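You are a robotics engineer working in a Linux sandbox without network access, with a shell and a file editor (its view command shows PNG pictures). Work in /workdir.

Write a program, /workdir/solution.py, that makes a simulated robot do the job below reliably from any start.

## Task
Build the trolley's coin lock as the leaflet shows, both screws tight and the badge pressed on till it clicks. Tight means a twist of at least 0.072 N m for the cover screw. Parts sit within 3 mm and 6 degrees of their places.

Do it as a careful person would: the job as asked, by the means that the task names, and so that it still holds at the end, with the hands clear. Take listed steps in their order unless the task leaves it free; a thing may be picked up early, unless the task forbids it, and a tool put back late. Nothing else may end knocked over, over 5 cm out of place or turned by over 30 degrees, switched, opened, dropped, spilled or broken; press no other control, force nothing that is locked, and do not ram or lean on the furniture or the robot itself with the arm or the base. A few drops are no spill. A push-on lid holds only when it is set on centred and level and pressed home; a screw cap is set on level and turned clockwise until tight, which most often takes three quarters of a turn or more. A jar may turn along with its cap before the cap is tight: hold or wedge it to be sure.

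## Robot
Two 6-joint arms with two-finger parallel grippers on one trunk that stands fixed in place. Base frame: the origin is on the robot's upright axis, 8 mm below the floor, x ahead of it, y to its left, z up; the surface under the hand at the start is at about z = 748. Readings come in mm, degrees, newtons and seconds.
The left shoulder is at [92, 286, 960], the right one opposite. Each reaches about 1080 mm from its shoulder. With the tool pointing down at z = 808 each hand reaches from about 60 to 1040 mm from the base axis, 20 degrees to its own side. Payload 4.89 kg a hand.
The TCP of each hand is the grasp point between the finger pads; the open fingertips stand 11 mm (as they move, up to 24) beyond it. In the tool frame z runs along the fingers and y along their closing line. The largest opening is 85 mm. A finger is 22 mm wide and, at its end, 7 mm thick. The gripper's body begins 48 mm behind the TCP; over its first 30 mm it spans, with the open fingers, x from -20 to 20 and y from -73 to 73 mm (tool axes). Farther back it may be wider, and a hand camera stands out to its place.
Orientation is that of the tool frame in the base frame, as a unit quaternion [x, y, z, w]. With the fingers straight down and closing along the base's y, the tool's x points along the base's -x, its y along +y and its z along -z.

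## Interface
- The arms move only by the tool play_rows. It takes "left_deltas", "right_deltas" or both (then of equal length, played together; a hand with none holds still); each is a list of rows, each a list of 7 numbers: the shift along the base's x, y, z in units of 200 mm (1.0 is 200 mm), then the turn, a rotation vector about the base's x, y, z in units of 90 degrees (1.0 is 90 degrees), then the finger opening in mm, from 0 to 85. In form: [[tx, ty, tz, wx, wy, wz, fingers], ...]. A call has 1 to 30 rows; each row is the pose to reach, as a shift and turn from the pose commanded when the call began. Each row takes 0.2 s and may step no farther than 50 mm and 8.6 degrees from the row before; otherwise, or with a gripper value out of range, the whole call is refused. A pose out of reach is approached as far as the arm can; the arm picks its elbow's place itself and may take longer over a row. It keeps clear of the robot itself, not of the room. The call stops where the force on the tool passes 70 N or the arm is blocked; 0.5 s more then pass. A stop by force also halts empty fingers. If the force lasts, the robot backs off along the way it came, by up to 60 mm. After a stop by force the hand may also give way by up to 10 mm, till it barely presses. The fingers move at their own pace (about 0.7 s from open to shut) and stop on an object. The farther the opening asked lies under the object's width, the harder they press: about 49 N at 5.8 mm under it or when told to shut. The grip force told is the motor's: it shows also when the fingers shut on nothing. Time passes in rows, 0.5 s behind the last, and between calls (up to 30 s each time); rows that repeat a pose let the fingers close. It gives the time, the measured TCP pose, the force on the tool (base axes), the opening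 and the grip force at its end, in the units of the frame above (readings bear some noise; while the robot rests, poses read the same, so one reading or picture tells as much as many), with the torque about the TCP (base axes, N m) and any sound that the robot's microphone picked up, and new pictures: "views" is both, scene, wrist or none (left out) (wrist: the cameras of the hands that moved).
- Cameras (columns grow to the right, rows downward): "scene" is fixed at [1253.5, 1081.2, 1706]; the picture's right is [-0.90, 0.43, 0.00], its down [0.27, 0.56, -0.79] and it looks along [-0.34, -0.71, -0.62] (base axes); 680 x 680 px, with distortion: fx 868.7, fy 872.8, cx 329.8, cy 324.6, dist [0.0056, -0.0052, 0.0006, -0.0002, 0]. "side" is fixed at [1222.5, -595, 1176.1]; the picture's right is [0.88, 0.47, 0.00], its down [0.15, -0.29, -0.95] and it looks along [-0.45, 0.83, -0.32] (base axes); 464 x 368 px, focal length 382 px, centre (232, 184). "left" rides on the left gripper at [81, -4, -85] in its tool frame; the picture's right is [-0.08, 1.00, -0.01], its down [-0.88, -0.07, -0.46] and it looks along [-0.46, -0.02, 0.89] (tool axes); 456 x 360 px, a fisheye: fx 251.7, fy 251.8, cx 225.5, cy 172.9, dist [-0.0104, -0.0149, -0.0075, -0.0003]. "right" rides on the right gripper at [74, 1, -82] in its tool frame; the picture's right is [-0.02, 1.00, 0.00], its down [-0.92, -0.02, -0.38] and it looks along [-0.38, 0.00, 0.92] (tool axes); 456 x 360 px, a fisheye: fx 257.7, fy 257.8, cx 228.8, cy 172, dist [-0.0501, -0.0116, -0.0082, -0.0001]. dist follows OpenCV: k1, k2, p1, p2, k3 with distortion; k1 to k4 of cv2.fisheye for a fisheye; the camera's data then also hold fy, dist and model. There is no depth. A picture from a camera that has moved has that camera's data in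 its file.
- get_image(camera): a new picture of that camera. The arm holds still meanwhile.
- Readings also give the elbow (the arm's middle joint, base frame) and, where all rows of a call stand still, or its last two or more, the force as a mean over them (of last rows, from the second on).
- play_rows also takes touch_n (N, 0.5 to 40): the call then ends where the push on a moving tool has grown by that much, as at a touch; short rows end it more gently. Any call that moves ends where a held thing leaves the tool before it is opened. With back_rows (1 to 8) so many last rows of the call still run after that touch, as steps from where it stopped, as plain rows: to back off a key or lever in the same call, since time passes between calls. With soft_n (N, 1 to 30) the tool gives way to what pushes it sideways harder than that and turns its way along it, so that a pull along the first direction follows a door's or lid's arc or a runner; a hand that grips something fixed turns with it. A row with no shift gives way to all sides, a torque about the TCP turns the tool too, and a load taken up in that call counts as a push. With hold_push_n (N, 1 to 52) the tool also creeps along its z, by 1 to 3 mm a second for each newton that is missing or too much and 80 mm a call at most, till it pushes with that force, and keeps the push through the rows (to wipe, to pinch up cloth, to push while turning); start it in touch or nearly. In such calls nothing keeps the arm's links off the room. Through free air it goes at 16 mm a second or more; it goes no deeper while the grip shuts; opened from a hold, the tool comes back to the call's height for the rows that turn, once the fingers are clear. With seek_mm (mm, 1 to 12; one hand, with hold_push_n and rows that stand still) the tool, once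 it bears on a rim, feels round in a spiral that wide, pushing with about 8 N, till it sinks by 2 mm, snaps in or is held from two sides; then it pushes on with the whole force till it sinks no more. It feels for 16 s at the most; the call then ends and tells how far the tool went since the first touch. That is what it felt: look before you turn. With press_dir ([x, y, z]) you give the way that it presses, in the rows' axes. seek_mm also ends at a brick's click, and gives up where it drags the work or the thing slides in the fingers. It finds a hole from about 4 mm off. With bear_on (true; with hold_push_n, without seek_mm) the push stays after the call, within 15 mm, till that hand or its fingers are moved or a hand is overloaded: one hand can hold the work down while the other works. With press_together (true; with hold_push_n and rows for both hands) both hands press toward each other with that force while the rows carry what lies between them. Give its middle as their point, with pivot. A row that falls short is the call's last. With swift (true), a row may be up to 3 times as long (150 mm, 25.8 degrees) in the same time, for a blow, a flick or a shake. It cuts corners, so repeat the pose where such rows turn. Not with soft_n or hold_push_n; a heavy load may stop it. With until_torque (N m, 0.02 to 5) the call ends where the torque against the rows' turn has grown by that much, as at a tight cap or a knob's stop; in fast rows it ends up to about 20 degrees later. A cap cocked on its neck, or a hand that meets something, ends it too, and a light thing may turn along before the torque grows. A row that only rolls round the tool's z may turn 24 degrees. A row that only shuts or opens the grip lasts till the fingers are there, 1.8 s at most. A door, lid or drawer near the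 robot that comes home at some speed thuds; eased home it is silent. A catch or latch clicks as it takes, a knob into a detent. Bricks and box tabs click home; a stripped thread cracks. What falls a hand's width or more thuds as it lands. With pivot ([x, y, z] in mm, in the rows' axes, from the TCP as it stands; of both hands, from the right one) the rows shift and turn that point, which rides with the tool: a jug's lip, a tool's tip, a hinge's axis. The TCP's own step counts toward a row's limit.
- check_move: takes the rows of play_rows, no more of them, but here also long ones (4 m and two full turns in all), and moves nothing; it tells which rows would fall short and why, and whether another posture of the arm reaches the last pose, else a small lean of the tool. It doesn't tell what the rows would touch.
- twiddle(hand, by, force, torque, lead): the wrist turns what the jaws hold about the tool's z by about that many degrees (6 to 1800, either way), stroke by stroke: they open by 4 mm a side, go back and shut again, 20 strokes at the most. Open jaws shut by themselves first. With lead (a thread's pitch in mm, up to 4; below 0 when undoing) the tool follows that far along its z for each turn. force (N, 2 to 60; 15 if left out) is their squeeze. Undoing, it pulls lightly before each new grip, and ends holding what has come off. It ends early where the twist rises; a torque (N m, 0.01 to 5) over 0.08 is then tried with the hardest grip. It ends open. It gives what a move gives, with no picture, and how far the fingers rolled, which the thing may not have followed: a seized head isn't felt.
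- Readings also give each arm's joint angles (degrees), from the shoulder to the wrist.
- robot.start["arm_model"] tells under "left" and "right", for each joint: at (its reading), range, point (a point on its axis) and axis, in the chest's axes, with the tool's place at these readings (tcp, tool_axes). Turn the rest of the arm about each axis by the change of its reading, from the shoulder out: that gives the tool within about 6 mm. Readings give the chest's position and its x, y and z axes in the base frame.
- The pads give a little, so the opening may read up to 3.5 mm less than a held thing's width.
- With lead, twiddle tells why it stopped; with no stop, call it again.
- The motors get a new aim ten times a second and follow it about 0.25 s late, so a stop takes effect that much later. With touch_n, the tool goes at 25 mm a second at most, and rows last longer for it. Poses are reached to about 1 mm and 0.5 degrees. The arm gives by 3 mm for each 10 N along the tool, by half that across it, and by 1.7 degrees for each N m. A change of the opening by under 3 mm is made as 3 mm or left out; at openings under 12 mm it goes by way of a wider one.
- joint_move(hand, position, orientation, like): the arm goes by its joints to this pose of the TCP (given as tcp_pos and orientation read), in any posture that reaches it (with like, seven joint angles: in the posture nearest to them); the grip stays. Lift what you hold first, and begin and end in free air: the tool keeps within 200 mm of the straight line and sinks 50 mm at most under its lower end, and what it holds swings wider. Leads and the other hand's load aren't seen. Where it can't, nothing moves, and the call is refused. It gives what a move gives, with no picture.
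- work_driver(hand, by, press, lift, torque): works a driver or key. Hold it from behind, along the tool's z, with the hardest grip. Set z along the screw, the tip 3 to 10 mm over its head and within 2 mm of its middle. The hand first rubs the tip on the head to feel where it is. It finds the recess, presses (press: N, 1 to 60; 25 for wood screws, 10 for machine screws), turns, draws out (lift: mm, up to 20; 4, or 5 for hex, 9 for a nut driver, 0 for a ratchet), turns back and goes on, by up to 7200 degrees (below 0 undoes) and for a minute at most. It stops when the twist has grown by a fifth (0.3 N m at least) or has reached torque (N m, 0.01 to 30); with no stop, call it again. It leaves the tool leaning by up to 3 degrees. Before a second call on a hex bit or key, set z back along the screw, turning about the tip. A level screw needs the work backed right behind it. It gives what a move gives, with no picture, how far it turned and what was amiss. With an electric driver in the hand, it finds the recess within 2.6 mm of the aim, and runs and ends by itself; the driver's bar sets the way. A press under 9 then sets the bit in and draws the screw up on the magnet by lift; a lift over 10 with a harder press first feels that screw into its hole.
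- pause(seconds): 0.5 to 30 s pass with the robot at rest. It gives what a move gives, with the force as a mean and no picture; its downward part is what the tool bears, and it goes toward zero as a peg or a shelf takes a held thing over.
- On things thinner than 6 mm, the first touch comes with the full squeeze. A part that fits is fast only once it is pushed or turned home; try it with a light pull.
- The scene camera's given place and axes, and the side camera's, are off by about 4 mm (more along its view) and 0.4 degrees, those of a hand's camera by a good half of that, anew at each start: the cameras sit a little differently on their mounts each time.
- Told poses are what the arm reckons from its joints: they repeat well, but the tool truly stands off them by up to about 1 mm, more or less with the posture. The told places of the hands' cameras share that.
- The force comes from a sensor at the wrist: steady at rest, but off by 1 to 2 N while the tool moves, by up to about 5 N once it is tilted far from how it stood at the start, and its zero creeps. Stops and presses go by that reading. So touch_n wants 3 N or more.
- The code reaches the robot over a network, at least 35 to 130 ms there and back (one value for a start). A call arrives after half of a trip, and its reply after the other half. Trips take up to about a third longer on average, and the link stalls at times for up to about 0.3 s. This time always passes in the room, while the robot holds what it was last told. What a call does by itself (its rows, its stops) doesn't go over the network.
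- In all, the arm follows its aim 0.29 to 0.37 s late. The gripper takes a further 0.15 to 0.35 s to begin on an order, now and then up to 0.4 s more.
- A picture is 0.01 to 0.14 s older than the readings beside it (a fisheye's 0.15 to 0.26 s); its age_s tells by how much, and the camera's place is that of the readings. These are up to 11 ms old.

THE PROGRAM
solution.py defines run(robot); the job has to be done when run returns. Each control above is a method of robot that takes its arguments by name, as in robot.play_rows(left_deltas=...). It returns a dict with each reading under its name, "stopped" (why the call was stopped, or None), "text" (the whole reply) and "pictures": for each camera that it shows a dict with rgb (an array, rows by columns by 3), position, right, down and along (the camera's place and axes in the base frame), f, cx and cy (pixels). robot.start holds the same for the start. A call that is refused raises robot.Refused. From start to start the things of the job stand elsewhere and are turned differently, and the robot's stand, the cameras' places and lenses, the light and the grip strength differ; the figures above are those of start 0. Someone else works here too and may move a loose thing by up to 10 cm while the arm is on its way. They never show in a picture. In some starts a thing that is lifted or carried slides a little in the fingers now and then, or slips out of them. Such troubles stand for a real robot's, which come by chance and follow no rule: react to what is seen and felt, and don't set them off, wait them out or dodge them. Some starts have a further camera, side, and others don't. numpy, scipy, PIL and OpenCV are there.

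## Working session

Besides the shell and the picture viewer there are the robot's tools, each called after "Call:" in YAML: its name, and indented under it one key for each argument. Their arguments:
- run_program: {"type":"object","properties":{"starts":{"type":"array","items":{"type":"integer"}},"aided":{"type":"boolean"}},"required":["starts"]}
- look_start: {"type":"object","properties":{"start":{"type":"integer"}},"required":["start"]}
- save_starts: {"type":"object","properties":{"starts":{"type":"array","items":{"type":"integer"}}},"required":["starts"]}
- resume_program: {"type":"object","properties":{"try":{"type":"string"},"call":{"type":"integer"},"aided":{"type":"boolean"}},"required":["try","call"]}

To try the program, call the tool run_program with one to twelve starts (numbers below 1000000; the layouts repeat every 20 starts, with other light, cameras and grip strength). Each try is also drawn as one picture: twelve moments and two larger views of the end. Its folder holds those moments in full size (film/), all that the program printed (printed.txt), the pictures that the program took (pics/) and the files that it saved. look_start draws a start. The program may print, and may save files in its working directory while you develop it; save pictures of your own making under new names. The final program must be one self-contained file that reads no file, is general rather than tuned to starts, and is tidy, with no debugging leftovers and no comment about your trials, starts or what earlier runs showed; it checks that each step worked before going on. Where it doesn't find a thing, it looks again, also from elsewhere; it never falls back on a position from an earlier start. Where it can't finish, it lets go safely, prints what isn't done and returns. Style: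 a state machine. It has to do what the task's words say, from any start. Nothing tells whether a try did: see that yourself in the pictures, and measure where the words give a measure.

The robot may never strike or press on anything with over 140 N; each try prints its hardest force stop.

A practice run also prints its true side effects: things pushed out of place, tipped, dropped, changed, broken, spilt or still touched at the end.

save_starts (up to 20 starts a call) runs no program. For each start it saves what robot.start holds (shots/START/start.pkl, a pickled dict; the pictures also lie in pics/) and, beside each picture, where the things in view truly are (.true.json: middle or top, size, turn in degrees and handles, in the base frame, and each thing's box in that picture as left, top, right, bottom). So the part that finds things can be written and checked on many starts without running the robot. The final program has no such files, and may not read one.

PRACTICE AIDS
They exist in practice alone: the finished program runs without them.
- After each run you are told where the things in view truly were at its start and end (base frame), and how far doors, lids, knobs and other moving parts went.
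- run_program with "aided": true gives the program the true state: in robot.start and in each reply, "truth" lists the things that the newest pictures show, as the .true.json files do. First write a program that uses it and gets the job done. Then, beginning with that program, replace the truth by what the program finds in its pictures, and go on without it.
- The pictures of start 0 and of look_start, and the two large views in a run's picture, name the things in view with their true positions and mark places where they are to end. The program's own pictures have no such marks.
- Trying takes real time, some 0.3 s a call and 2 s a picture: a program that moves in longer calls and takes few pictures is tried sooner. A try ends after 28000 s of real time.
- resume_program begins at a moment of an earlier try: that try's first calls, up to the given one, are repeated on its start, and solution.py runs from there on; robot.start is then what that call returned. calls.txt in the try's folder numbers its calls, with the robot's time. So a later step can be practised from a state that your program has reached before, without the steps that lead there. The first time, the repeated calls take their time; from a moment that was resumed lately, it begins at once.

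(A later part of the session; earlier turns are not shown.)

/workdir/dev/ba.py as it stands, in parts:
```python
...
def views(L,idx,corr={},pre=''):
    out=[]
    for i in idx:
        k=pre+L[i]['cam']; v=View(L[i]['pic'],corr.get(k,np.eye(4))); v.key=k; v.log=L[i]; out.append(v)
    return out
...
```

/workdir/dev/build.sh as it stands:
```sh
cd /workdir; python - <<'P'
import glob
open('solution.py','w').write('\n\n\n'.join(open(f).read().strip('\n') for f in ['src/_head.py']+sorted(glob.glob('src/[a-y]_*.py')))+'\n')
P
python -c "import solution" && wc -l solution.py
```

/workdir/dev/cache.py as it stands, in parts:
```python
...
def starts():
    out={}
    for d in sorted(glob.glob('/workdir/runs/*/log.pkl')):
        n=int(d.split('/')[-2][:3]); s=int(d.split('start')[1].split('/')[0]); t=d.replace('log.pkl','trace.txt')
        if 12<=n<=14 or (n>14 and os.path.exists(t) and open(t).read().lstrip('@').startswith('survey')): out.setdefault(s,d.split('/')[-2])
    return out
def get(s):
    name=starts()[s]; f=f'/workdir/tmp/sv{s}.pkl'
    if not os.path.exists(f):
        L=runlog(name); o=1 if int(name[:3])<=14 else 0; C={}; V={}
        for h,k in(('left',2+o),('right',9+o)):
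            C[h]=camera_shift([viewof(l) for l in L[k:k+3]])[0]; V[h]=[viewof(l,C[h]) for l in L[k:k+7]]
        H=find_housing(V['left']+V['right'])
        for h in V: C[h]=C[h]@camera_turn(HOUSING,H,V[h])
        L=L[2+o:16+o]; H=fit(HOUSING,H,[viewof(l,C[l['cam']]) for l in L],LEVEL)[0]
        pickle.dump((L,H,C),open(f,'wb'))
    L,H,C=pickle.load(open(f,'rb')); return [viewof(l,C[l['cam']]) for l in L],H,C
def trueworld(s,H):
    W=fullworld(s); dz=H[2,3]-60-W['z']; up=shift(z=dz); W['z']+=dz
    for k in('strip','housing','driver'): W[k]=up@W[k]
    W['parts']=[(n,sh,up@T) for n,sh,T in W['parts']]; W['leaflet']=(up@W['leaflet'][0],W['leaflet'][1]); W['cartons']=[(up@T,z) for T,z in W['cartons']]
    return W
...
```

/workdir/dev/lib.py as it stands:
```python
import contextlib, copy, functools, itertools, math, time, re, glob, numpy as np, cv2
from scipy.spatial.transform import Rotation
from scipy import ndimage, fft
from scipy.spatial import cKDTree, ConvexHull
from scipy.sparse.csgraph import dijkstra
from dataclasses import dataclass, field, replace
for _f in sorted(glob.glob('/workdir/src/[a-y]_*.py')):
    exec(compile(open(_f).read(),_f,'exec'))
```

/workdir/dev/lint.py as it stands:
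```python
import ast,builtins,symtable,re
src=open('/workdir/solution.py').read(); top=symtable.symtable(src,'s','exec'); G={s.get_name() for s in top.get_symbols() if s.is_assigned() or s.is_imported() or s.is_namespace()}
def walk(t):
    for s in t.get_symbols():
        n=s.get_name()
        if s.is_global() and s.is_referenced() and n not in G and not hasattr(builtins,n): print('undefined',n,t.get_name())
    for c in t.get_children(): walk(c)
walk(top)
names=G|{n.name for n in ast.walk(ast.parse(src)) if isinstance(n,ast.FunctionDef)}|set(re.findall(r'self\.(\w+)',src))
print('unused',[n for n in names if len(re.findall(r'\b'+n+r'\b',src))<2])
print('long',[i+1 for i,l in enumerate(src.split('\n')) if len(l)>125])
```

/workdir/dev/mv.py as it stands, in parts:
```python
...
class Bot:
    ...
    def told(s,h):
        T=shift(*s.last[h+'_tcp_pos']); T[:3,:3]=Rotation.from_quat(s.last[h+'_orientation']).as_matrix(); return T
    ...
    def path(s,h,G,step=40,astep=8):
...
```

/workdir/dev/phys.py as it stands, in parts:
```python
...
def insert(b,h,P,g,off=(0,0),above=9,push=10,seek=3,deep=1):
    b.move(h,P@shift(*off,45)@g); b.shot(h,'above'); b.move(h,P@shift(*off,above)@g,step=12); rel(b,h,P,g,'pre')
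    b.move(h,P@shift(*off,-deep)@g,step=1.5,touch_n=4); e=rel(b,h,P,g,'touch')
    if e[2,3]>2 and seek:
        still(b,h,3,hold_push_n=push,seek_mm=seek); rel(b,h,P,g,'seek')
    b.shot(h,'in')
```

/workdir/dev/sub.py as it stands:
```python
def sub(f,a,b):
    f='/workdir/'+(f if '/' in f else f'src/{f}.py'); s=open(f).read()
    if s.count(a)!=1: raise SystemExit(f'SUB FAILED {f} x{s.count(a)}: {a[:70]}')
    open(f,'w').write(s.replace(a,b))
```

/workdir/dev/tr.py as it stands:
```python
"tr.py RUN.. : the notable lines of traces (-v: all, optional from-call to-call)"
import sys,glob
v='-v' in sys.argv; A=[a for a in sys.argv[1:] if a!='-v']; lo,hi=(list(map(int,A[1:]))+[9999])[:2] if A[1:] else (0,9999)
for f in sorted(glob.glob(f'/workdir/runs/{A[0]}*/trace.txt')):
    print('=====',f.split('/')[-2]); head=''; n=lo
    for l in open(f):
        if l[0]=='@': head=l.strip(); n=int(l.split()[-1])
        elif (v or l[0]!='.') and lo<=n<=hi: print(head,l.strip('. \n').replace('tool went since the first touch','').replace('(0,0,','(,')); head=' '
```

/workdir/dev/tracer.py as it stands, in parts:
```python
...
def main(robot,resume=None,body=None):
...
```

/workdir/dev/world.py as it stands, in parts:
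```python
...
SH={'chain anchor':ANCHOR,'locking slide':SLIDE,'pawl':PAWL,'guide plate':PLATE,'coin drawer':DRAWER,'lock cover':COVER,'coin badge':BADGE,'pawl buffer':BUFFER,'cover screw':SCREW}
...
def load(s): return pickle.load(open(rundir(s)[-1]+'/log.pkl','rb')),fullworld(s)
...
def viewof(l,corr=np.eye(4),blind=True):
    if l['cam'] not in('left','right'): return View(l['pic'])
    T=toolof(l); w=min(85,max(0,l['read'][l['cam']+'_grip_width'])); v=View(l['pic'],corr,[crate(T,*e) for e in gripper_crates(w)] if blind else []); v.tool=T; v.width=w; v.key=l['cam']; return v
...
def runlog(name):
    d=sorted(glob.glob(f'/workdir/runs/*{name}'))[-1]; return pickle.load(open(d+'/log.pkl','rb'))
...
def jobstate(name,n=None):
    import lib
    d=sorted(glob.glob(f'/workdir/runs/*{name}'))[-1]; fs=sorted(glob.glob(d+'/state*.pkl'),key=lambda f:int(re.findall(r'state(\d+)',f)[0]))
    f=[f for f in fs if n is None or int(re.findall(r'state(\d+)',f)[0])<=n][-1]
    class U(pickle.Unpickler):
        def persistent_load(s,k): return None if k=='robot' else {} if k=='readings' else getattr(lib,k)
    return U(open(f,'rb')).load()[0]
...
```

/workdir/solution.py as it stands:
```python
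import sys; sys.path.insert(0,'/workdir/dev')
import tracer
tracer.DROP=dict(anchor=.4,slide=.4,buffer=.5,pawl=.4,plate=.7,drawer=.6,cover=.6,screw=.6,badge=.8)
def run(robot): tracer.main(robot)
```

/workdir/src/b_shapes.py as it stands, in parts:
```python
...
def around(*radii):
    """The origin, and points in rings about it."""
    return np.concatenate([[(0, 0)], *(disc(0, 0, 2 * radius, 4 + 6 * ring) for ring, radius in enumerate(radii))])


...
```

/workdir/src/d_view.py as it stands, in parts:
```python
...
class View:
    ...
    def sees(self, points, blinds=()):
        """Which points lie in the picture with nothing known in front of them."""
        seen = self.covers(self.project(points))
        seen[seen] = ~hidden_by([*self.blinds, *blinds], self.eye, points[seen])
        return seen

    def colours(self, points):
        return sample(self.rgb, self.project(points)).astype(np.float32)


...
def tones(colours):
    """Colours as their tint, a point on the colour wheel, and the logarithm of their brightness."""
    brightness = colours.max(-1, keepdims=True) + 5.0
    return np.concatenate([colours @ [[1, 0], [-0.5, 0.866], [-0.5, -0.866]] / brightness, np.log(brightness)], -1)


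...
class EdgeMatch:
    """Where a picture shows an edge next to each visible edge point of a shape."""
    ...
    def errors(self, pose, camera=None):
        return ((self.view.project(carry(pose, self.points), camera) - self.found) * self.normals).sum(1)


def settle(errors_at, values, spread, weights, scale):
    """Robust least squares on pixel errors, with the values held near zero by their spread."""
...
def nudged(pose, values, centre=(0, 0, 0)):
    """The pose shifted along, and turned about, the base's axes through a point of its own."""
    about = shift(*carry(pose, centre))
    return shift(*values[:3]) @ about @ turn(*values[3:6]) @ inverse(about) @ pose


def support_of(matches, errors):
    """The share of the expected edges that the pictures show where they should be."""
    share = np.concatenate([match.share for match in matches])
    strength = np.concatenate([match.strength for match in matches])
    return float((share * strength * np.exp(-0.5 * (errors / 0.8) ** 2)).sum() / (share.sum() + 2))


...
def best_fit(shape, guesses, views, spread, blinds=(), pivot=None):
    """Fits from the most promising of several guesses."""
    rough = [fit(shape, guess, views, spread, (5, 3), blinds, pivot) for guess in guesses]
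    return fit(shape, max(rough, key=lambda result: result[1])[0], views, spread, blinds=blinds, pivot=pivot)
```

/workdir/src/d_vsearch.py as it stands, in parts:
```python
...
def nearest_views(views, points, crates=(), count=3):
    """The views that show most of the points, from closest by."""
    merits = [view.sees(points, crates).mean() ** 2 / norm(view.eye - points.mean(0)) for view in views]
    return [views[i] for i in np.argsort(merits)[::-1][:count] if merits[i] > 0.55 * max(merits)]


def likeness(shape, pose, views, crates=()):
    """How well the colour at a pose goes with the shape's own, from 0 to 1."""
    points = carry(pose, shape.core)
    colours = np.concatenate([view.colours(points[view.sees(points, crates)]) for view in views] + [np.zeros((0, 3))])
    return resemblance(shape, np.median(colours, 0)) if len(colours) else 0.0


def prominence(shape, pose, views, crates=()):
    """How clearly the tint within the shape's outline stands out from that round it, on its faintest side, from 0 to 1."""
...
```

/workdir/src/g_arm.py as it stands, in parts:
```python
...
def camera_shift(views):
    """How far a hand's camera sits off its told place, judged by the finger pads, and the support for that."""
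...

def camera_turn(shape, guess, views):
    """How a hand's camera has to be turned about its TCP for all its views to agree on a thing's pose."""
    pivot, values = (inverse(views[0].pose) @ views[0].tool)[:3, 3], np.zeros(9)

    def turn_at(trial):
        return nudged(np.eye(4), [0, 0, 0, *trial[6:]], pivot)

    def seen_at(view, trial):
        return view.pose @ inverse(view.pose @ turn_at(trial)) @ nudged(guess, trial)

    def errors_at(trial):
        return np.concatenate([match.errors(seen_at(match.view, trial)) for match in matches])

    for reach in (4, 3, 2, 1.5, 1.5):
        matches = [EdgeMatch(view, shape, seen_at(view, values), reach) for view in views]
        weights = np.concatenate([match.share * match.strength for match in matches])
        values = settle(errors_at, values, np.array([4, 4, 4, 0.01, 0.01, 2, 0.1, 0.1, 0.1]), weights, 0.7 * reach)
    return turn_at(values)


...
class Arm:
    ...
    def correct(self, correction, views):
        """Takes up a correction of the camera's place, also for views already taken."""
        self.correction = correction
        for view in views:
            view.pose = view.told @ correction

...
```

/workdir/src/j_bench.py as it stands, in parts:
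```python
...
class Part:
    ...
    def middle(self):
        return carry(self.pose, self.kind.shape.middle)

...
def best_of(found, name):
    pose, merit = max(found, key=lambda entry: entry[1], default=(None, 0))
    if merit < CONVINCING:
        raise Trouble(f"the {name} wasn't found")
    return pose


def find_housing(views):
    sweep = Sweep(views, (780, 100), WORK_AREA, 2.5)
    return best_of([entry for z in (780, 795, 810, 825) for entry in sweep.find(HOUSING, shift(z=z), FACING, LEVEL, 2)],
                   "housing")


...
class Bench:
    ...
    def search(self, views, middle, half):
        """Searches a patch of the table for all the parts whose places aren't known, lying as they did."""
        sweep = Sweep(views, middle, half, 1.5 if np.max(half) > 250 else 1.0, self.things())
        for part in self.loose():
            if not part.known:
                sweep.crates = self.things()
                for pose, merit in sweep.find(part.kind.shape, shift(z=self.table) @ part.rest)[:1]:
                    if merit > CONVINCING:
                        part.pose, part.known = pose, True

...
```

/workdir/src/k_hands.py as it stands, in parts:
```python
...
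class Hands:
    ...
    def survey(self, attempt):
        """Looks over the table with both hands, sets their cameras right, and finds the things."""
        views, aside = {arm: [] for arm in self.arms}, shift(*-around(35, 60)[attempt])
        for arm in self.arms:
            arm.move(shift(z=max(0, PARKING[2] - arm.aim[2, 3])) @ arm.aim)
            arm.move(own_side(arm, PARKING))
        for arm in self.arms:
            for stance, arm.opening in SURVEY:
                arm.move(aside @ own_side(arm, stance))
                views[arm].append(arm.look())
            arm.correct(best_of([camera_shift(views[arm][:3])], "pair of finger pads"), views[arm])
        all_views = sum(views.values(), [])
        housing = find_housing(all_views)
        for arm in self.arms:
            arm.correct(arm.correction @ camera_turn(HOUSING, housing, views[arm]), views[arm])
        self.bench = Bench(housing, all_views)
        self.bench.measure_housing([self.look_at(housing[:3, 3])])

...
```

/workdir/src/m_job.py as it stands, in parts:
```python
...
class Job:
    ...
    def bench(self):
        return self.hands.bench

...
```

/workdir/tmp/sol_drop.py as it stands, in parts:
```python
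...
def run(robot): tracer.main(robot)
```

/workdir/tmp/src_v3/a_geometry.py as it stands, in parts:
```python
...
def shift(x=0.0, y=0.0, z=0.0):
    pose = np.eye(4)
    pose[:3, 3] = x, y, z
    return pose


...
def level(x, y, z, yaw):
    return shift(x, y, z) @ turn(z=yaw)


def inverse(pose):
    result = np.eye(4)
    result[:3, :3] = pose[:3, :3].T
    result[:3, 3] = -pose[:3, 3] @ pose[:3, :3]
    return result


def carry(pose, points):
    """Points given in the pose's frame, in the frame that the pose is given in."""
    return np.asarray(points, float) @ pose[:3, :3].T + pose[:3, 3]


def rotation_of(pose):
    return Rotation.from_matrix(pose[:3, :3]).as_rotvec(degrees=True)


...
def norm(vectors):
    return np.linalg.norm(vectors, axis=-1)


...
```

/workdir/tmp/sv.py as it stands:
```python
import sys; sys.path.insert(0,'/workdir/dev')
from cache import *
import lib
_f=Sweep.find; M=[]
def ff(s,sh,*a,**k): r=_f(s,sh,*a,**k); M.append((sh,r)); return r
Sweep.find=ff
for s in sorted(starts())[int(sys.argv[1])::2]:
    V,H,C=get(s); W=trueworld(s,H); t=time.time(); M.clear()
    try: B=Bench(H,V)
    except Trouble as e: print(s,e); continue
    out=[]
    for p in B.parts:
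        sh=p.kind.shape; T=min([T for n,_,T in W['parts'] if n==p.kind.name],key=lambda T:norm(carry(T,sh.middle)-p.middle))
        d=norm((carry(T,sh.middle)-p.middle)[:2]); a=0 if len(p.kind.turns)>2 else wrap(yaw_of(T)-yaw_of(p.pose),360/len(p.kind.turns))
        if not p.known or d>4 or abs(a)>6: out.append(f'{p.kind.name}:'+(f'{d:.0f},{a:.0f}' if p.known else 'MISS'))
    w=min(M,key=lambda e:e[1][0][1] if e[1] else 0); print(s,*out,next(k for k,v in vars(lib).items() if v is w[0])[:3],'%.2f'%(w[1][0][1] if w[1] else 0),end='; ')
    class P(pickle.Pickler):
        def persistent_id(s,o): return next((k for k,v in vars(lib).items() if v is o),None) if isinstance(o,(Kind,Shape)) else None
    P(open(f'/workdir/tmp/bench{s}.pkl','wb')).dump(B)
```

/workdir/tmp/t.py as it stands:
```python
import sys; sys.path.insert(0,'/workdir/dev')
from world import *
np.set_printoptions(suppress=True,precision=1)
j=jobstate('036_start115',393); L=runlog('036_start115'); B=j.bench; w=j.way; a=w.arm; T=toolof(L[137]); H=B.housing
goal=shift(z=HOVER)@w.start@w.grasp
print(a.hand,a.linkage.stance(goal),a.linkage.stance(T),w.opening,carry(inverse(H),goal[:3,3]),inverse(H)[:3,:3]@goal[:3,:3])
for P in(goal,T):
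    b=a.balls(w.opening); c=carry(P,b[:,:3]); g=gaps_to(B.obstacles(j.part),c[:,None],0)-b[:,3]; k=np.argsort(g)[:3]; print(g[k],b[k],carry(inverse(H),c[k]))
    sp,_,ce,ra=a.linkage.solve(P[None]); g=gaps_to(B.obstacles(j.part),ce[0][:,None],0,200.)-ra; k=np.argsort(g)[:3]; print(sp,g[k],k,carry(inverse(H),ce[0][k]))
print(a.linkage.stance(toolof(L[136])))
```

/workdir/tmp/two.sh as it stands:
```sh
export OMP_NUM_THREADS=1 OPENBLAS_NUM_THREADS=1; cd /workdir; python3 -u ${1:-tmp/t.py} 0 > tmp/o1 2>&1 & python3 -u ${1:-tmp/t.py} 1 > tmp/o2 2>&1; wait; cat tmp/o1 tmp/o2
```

```bash
cd /workdir && cat > tmp/e.py <<'E'
import sys; sys.path.insert(0,'dev')
from sub import sub
sub('d_vsearch','''        outer, inner = (tones(view.colours(carry(pose, spots[rim]))) for spots in (outer, inner))
        own = np.median(tones(view.colours(carry(pose, shape.core))), 0)
        nearer = (norm((outer - own)[:, :2]) - norm((inner - own)[:, :2])) / 0.08
        contrasts += list(VAR(shape,nearer,inner,outer,own))
''','''        outer, inner = (tones(view.colours(carry(pose, spots[rim])))[:, :2] for spots in (outer, inner))
        contrasts += list(np.minimum(norm(inner - outer) / 0.1, 1) ** 2)
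''')
sub('d_vsearch','''"""How clearly the shape at a pose stands out from what is round it, on its faintest side, from 0 to 1."""''','''"""How clearly the tint within the shape's outline stands out from that round it, on its faintest side, from 0 to 1."""''')
sub('d_vsearch','weights @ np.clip(contrasts, 0, 1) /','weights @ contrasts /')
sub('d_vsearch','''                    looks = likeness(shape, pose, views, self.crates) * prominence(shape, pose, views, self.crates)
                    found.append((pose, support * looks))''','''                    tests = (likeness, prominence) if shape.vivid else (likeness,)
                    found.append((pose, support * math.prod(test(shape, pose, views, self.crates) for test in tests)))''')
E
python tmp/e.py; sh tmp/two.sh tmp/sv.py
```

```text
Still running in the background as job /tmp/bash_jobs.1000/e242375884a6 (pid 9757).
```

```bash
cd /workdir && cat /tmp/bash_jobs.1000/e242375884a6/stdout
```

```text
40 ANC 0.68; 42 ANC 0.47; 44 chain anchor:MISS ANC 0.38; 46 ANC 0.49; 48 ANC 0.60; 50 ANC 0.47; 52 chain anchor:MISS ANC 0.15; 54 ANC 0.47; 56 ANC 0.52; 58 ANC 0.53; 60 ANC 0.53; 62 BAD 0.55; 64 chain anchor:MISS ANC 0.33; 67 ANC 0.53; 72 chain anchor:MISS ANC 0.36; 76 ANC 0.42; 81 ANC 0.60; 84 chain anchor:MISS ANC 0.35; 88 ANC 0.65; 100 ANC 0.55; 102 ANC 0.64; 104 coin drawer:MISS guide plate:5,0 chain anchor:MISS locking slide:5,2 pawl:6,1 pawl:MISS ANC 0.25; 106 ANC 0.53; 108 ANC 0.50; 110 ANC 0.49; 112 ANC 0.42; 114 ANC 0.58; 41 ANC 0.60; 43 BAD 0.50; 45 ANC 0.46; 47 ANC 0.52; 49 ANC 0.45; 51 ANC 0.48; 53 ANC 0.48; 55 ANC 0.64; 57 ANC 0.49; 59 ANC 0.57; 61 ANC 0.59; 63 ANC 0.45; 66 coin drawer:1,180 ANC 0.50; 70 chain anchor:MISS ANC 0.40; 75 ANC 0.50; 79 ANC 0.44; 83 DRA 0.58; 85 ANC 0.51; 89 ANC 0.45; 101 ANC 0.54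; 103 ANC 0.52; 105 ANC 0.53; 107 chain anchor:MISS ANC 0.35; 109 ANC 0.49; 111 ANC 0.55; 113 ANC 0.57; 115 chain anchor:MISS ANC 0.32; 
```

```bash
cd /workdir && cat > tmp/t.py <<'E'
import sys; sys.path.insert(0,'/workdir/dev')
from cache import *
np.set_printoptions(suppress=True,precision=2,linewidth=200)
for s in (52,104,84,44,64,115):
    V,H,C=get(s); W=trueworld(s,H); T=[T for n,_,T in W['parts'] if n=='chain anchor'][0]; vs=nearest_views(V,carry(T,ANCHOR.core)); P,su=best_fit(ANCHOR,[nudged(T,(x,y,0,0,0,0)) for x,y in around(3)],vs,ON_TABLE)
    L=runlog(starts()[s]); z=[t['foot_top_z'][0] for l in L for t in l['read'].get('truth',[]) if t['name']=='pawl'][:1]
    print(s,'%.2f %.2f %.2f'%(su,likeness(ANCHOR,P,vs),prominence(ANCHOR,P,vs)),[int(norm(v.eye-P[:3,3])) for v in vs],'dz',H[2,3]-60-np.array(z),*[np.r_[C[h][:3,3],rotation_of(C[h])] for h in C], [round(camera_shift([viewof(l) for l in L[k:k+3]])[1],2) for k in(2,9)] if s>60 else '')
E
python tmp/t.py; python dev/tr.py 035_start104 | cut -c1-200
```

```text
52 0.14 0.30 0.62 [513, 515, 597] dz [-0.79] [ 1.01  0.11 -5.52  0.11 -0.03  0.14] [ 1.4  -1.    7.84 -0.    0.08 -0.04] 
104 0.27 1.00 0.96 [482, 522, 552] dz [2.49] [ 0.34 -0.03  4.2  -0.21  0.1  -0.02] [ 0.65 -1.13 -3.23 -0.33 -0.46 -0.28] [0.66, 0.63]
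84 0.35 1.00 1.00 [490, 531, 563] dz [-1.11] [-1.3   0.18 -2.1  -0.02  0.06  0.04] [ 1.3  -0.3  -0.5  -0.06  0.08 -0.11] [0.66, 0.66]
44 0.38 1.00 1.00 [485, 526, 558] dz [-1.13] [-1.51  1.93  2.99  0.18  0.13 -0.11] [-0.86 -1.39 -0.1  -0.01  0.05  0.13] 
64 0.34 0.95 1.00 [483, 525, 555] dz [-0.97] [ 0.36  0.31 -1.13 -0.13 -0.18  0.13] [ 0.19 -1.17  1.23 -0.31  0.09 -0.  ] [0.64, 0.63]
115 0.35 0.91 1.00 [459, 466, 470] dz [-0.48] [-0.02 -1.13 -0.53 -0.21  0.06 -0.11] [ 2.16 -2.   -1.97 -0.07  0.38  0.01] [0.7, 0.67]
===== 035_start104
@survey anchor 2 search cover[747 190]-39/0 drawer MISSING badge[1021  232]-5/0 plate[ 861 -295]40/0 anchor MISSING slide[ 823 -213]177/0 pawl[ 887 -167]22/0 pawl[ 769 -231]-19/0
  #16 housing 0.82 (1.1,-2.6,-1.3)
@seek_part anchor 38 rummage [17, 18, 19] 0.13@[ 751 -140  755]/4 0.12@[729 -60 817]/92 0.12@[ 751 -150  751]/111 true(115.2,-255.7,-12.3)y27t0
  rummage [20, 21, 22] 0.11@[ 763 -130  752]/86 0.10@[731 -23 804]/74 0.09@[ 793 -134  752]/75 true(102.7,-266.2,-9.4)y17t0
  rummage [23, 24, 25] 0.11@[ 820 -144  745]/0 true(45.6,-251.5,-1.7)y-62t0
  rummage [26, 27, 28] 0.14@[776  71 761]/82 0.14@[919 191 741]/17 0.13@[901 138 752]/83 true(89.9,-466.9,-18.0)y25t0
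  rummage [29, 30, 31] 0.36@[ 861 -390  745]/1 0.24@[ 870 -384  755]/91 0.09@[ 847 -300  755]/88 true(5.1,-5.5,-1.6)y-3t0
  rummage [32, 33, 34] 0.16@[908 113 748]/111 0.16@[913 137 744]/77 0.15@[910 135 744]/101 true(-41.6,-508.7,-5.5)y-61t0
  rummage [35, 36, 37] 0.70@[ 865 -397  745]/2 0.59@[ 865 -397  745]/177 0.58@[ 865 -397  746]/87 true(1.2,1.2,-1.9)y1t0
@approach anchor 83 #38 confirm pawl 0.35 GONE (-0.9,2.9,0)(,13.4)
  search drawer[ 767 -281]-21/0 pawl[ 888 -179]25/0
@approach slide 104 take right cost 0 [ 816 -219  767   -2    0    0] (-7, 0, 11.5) w 21.5/10 F 0.0 closer 0
  TROUBLE the locking slide wasn't gripped
@approach slide 114 #46 confirm locking slide 0.04 GONE (-1.4,-4.5,0)(,4.7)
  search slide[ 793 -179]-1/0
@seat slide 145 #53 load 0.65 CH (0,-0.1,0.6)(0.2,1.6,5.5) true(1.5,-0.6,-0.3)y-5t0
@seat buffer 169 #59 housing 0.83 (0.9,2.2,0.7)
@seat pawl 210 lower (-0.2,0.2,14.0) F (0.1,0.6,0)
@seat pawl 235 lower (-0.6,0.3,11.3) F (-1.9,1.4,-0.8)
  lower (0.2,-0.4,15.7) F (0.9,0.1,0.7)
@seat plate 262 #79 housing 0.70 (-0.6,2.0,0)
@approach cover 293 take left cost 57 [779 165 759 -51  -5  -4] (42, 0, 15) w 78.0/58 F 0.1 closer 0
  TROUBLE the lock cover wasn't gripped
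@approach cover 305 take left cost 59 [712 221 761 -36 -11 -15] (-42, 0, 15) w 74.0/58 F 0.0 closer 0
  TROUBLE the fingers met something beside the lock cover
@fetch_driver badge 396 take left cost 27 [787 278 929  -7   0   0] (0, 0, 185) w 42.8/45 F 51.3 closer 0
@approach badge 428 take left cost 140 [1020  243  764  103  -53  -12] (0, 0, 8.5) w 24.8/24 F 40.7 closer 0
@set_down badge 439 #118 load 0.87 CH (0.9,-0.4,-3.1)(-0.3,7.2,-5.0) true(2.8,-0.2,3.5)y-0t1
@finish  477 END calls 480 pics 125 t 1144 real 1347
```

```bash
cd /workdir && cat > tmp/cal.py <<'E'
"reference camera correction from truth on close views vs the program's"
import sys; sys.path.insert(0,'/workdir/dev')
from cache import *
import lib
np.set_printoptions(suppress=True,precision=1,linewidth=200)
def ref(run):
    L=runlog(run); j=jobstate(run); out=[]
    for a in j.hands.arms:
        C=a.correction; I=[]
        for l in L[2:]:
            if l['cam']!=a.hand: continue
            v=viewof(l,C)
            for t in l['read'].get('truth',[]):
                sh=SH.get(t['name'])
                if sh in(COVER,DRAWER,BADGE,PLATE,PAWL,SLIDE) and t.get('tilt',0)<1 and t['foot_top_z'][0]<770 and norm(v.eye-t['centre'])<600:
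                    T=level(*t['centre'][:2],t['foot_top_z'][0],t['yaw']-90)@shift(-sh.middle[0],-sh.middle[1])
                    if v.sees(carry(T,sh.core),j.bench.rig()).all(): I.append((v,sh,T))
        I=I[::1+len(I)//90]; x=np.zeros(9); piv=(inverse(I[0][0].pose)@I[0][0].tool)[:3,3]
        cam=lambda v,x: shift(*x[6:])@v.told@C@nudged(np.eye(4),x[:6],piv)
        for reach in(6,4,3,2,1.5):
            for v,_,_ in I: v.pose=cam(v,x)
            M=[EdgeMatch(v,sh,T,reach) for v,sh,T in I]; w=np.concatenate([m.share*m.strength for m in M])
            x=settle(lambda x:np.concatenate([m.errors(T,cam(v,x)) for m,(v,_,T) in zip(M,I)]),x,np.array([3,3,3,.5,.5,.5,1,1,1.]),w,.7*reach)
        out.append(f'{a.hand[0]} C{C[:3,3]} err{x[:3]} r{(x[3:6]*100).round().astype(int)} b{x[6:]}')
    print(run[4:],*out)
for d in sorted(glob.glob('/workdir/runs/'+os.environ.get('R','03[56]')+'*'))[int(sys.argv[1])::2]: ref(d.split('/')[-1])
E
sh tmp/two.sh tmp/cal.py
```

```text
start100 l C[ 0.8  0.1 -3.5] err[ 0.3  0.3 -0.6] r[ 7 -9 13] b[-0.3 -0.6 -0.1] r C[-1.9 -0.5 -1.4] err[-0.3  0.4 -0.5] r[ 7 10 -5] b[-0.2 -0.4 -1.2]
start102 l C[5.  2.6 4.1] err[-0.2 -0.5  1.2] r[-4  1 12] b[0.4 0.4 1.5] r C[ 0.7 -0.4  2.4] err[-0.2  0.5 -0.4] r[0 0 4] b[ 0.   0.2 -0.4]
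start104 l C[ 0.3 -0.   4.2] err[-0.2 -0.1  0.3] r[-1  0  7] b[-0.1 -0.1  0.4] r C[ 0.6 -1.1 -3.2] err[ 0.3  0.4 -0.2] r[-20  65  21] b[-0.   0.6  0.4]
start106 l C[ 0.6 -0.3  3.1] err[ 0.1  0.6 -1. ] r[ 4 -2 -7] b[-0.   0.2 -1. ] r C[-0.   2.6  4.3] err[-0.1  0.1 -0.2] r[-7  4  4] b[ 0.4 -1.  -0.7]
start108 l C[ 2.8 -0.4 -1.8] err[ 0.2  0.  -0.1] r[-1 -8 10] b[ 0.1 -0.6 -1.2] r C[-0.1  0.2  3.8] err[ 0.9 -0.3  4.1] r[  7  -7 -12] b[0.7 0.9 3.7]
start110 l C[ 1.3 -2.6  1.6] err[-0.1  0.3 -0.6] r[1 0 7] b[-0.3  0.2 -0.3] r C[-2.   1.3 -1.6] err[-0.   0.8 -0.4] r[ 9 -2  0] b[-0.2  0.7 -1.3]
start112 l C[ 1.  -1.8  0.1] err[ 0.4  0.6 -0.9] r[  6  -6 -16] b[-0.  -0.2 -0.8] r C[-0.6  0.9 -0.3] err[ 0.3 -0.1 -0.4] r[-9 -1 -1] b[ 0.4 -0.4 -0.3]
start114 l C[-1.8  2.6 -0.6] err[-0.  -0.1  0. ] r[-7 -3  8] b[0.6 0.3 0.3] r C[-1.1  1.9 -1. ] err[-0.2  0.3  0.6] r[ 9  5 -8] b[0.8 0.6 1.4]
start101 l C[-0.  -2.6  0.2] err[ 0.4  1.3 -1.7] r[ 13 -10  -5] b[ 0.2 -0.4 -2.2] r C[-2.9 -1.  -0.2] err[ 0.6 -0.7  1.9] r[ -8   5 -15] b[-0.4 -0.4  2.2]
start103 l C[0.4 2.  3.1] err[-0.1  0.8  1.6] r[14  3 -1] b[-1.5 -0.6  0.8] r C[-2.8 -2.7  3.6] err[0.3 0.3 1. ] r[ 0  2 -6] b[-1.   0.1 -0.4]
start105 l C[-0.5  0.9  1.2] err[0.5 0.2 0. ] r[-3 -8 -3] b[-1.1 -1.1 -0.2] r C[-0.9 -2.9  0.1] err[ 0.1  1.3 -0.6] r[ 5  6 16] b[ 1.2 -0.6 -1.1]
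start107 l C[ 0.9 -1.2  3.7] err[-0.3 -0.1  0.4] r[-8  3 15] b[-0.3 -0.2 -0.5] r C[ 1.4 -0.7 -0.4] err[-0.4  1.1 -1.1] r[5 6 1] b[-0.1  0.6 -2. ]
start109 l C[-0.6 -1.5 -0.2] err[ 0.3  0.3 -0.9] r[-4  0 -4] b[-0.1 -0.1 -1.3] r C[-0.1 -0.8  6.1] err[0.2 0.4 0.2] r[ 2 -4 -1] b[-0.2 -0.1 -0.3]
start111 l C[ 3.2 -1.5 -4.5] err[ 0.1 -0.2  0.8] r[ 1 -4 -6] b[ 1.1 -0.1  1.2] r C[ 0.8 -1.2  0.4] err[-0.1  0.2 -0.1] r[4 9 4] b[ 0.8 -0.6 -0.6]
start113 l C[-0.1 -0.9  7.1] err[-0.   0.3  0. ] r[ 3 -1  2] b[-0.4 -0.1  0.2] r C[-2.  -0.2 -0.6] err[ 0.   0.6 -0.2] r[0 4 1] b[-0.3  0.  -0.3]
start115 l C[-0.  -1.1 -0.5] err[-0.   0.5 -0.3] r[ 10   2 -10] b[-0.4  1.2 -0.7] r C[ 2.2 -2.  -2. ] err[ 0.   0.4 -0.1] r[ 3 -2  2] b[0.2 0.1 0.2]
```

```bash
cd /workdir && cat > tmp/t.py <<'E'
import sys; sys.path.insert(0,'/workdir/dev')
from cache import *
np.set_printoptions(suppress=True,precision=2,linewidth=200)
def ct(shape,guess,views,start,reaches=(4,3,2,1.5,1.5),sp=.1):
    pivot=(inverse(views[0].pose)@views[0].tool)[:3,3]; values=np.array(start,float)
    turn_at=lambda t: nudged(np.eye(4),[0,0,0,*t[6:]],pivot)
    seen_at=lambda v,t: v.pose@inverse(v.pose@turn_at(t))@nudged(guess,t)
    errors_at=lambda t: np.concatenate([m.errors(seen_at(m.view,t)) for m in matches])
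    for reach in reaches:
        matches=[EdgeMatch(v,shape,seen_at(v,values),reach) for v in views]; w=np.concatenate([m.share*m.strength for m in matches])
        values=settle(errors_at,values,np.array([4,4,4,.01,.01,2,sp,sp,sp]),w,.7*reach)
    return values,support_of(matches,errors_at(values))
for s in ([104,52] if len(sys.argv)<2 else sorted(starts())[int(sys.argv[1])::2]):
    L,H,C=pickle.load(open(f'tmp/sv{s}.pkl','rb')); V={}
    for h,k in(('left',0),('right',7)):
        c=camera_shift([viewof(l) for l in L[k:k+3]])[0]; V[h]=[viewof(l,c) for l in L[k:k+7]]
    H0=find_housing(V['left']+V['right'])
    for h in V:
        for st in [(0,0,0,0,0,0,0,0,0),(0,0,-4,0,0,0,0,0,0),(0,0,4,0,0,0,0,0,0),*[(0,0,0,0,0,0,x,y,0) for x,y in around(.4)[1:]]]:
            v,su=ct(HOUSING,H0,V[h],st); print(s,h,np.array(st)[[2,6,7]],v[[0,1,2,6,7,8]],'%.2f'%su) if s==104 and h=='right' or not any(st) else 0
        for rs,sp in(((6,5,4,3,2,1.5,1.5),.1),((4,3,2,1.5,1.5),.25),((6,5,4,3,2,1.5,1.5),.25)): v,su=ct(HOUSING,H0,V[h],np.zeros(9),rs,sp); print('   long',rs[0],sp,v[[0,1,2,6,7,8]],'%.2f'%su)
E
python tmp/t.py
```

```text
104 left [0 0 0] [-0.96 -2.69 -3.71 -0.21  0.1  -0.02] 0.76
   long 6 0.1 [-0.96 -2.69 -3.7  -0.21  0.1  -0.02] 0.76
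   long 4 0.25 [-0.96 -2.62 -3.6  -0.22  0.11 -0.03] 0.76
   long 6 0.25 [-0.96 -2.63 -3.6  -0.22  0.11 -0.03] 0.76
104 right [0 0 0] [-3.43  0.99 -1.68 -0.33 -0.46 -0.28] 0.52
104 right [-4  0  0] [-1.12 -2.25 -4.92 -0.48  0.19 -0.1 ] 0.63
104 right [4 0 0] [-3.42  1.03 -1.74 -0.32 -0.46 -0.28] 0.52
104 right [0.  0.4 0. ] [-3.4   1.1  -1.92 -0.3  -0.46 -0.29] 0.52
104 right [0.  0.  0.4] [-1.12 -2.27 -4.85 -0.49  0.2  -0.09] 0.63
104 right [ 0.  -0.4  0. ] [-1.12 -2.25 -4.87 -0.49  0.19 -0.09] 0.63
104 right [ 0.  -0.  -0.4] [-3.46  1.07 -1.9  -0.32 -0.47 -0.29] 0.52
   long 6 0.1 [-1.12 -2.27 -4.86 -0.49  0.2  -0.09] 0.63
   long 4 0.25 [-4.17  0.72 -1.48 -0.41 -0.48 -0.42] 0.52
   long 6 0.25 [-1.24 -2.46 -4.48 -0.52  0.2  -0.11] 0.63
52 left [0 0 0] [ 0.18 -0.4   0.16  0.11 -0.03  0.14] 0.75
   long 6 0.1 [ 0.18 -0.4   0.17  0.11 -0.03  0.14] 0.75
   long 4 0.25 [ 0.13 -0.41  0.09  0.11 -0.03  0.16] 0.75
   long 6 0.25 [ 0.13 -0.41  0.1   0.11 -0.03  0.16] 0.75
52 right [0 0 0] [ 0.24  0.2  -1.4  -0.    0.08 -0.04] 0.71
   long 6 0.1 [ 0.24  0.21 -1.4  -0.    0.08 -0.04] 0.71
   long 4 0.25 [ 0.21  0.21 -1.42 -0.    0.08 -0.04] 0.71
   long 6 0.25 [ 0.2   0.22 -1.42 -0.    0.08 -0.04] 0.71
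```

```bash
cd /workdir && cat > tmp/e.py <<'E'
import sys; sys.path.insert(0,'dev')
from sub import sub
sub('g_arm','''def camera_turn(shape, guess, views):
    """How a hand's camera has to be turned about its TCP for all its views to agree on a thing's pose."""
    pivot, values = (inverse(views[0].pose) @ views[0].tool)[:3, 3], np.zeros(9)
''','''def camera_turn(shape, guess, views, guessed_turn):
    """How a hand's camera has to be turned about its TCP for all its views to agree on a thing's pose, and the support."""
    pivot, values = (inverse(views[0].pose) @ views[0].tool)[:3, 3], np.r_[np.zeros(6), guessed_turn, 0]
''')
sub('g_arm','''    return turn_at(values)
''','''    return turn_at(values), support_of(matches, errors_at(values))
''')
sub('k_hands','''            arm.correct(arm.correction @ camera_turn(HOUSING, housing, views[arm]), views[arm])
''','''            turns = [camera_turn(HOUSING, housing, views[arm], guess) for guess in around(0.4)]
            arm.correct(arm.correction @ best_of(turns, "housing"), views[arm])
''')
sub('j_bench','''                    if merit > CONVINCING:
                        part.pose, part.known = pose, True''','''                    if merit > (FAINT if part.kind.shape.vivid else CONVINCING):
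                        part.pose, part.known = pose, True''')
sub('dev/cache.py','camera_turn(HOUSING,H,V[h])','best_of([camera_turn(HOUSING,H,V[h],g) for g in around(.4)],"h")')
E
python tmp/e.py; rm tmp/sv104.pkl; cat > tmp/sol_drop.py <<'E'
import sys; sys.path.insert(0,'/workdir/dev')
import tracer
tracer.DROP=dict(anchor=.2,slide=.3,buffer=.25,pawl=.3,plate=.5,drawer=.6,cover=.7,screw=.6,badge=.9)
def run(robot): tracer.main(robot)
E
cp tmp/sol_drop.py solution.py; sh dev/build.sh >/dev/null 2>&1; python dev/lint.py | head; cp tmp/sol_drop.py solution.py
```

```text
unused []
long [470, 792, 1148, 1301, 1310, 1932]
```

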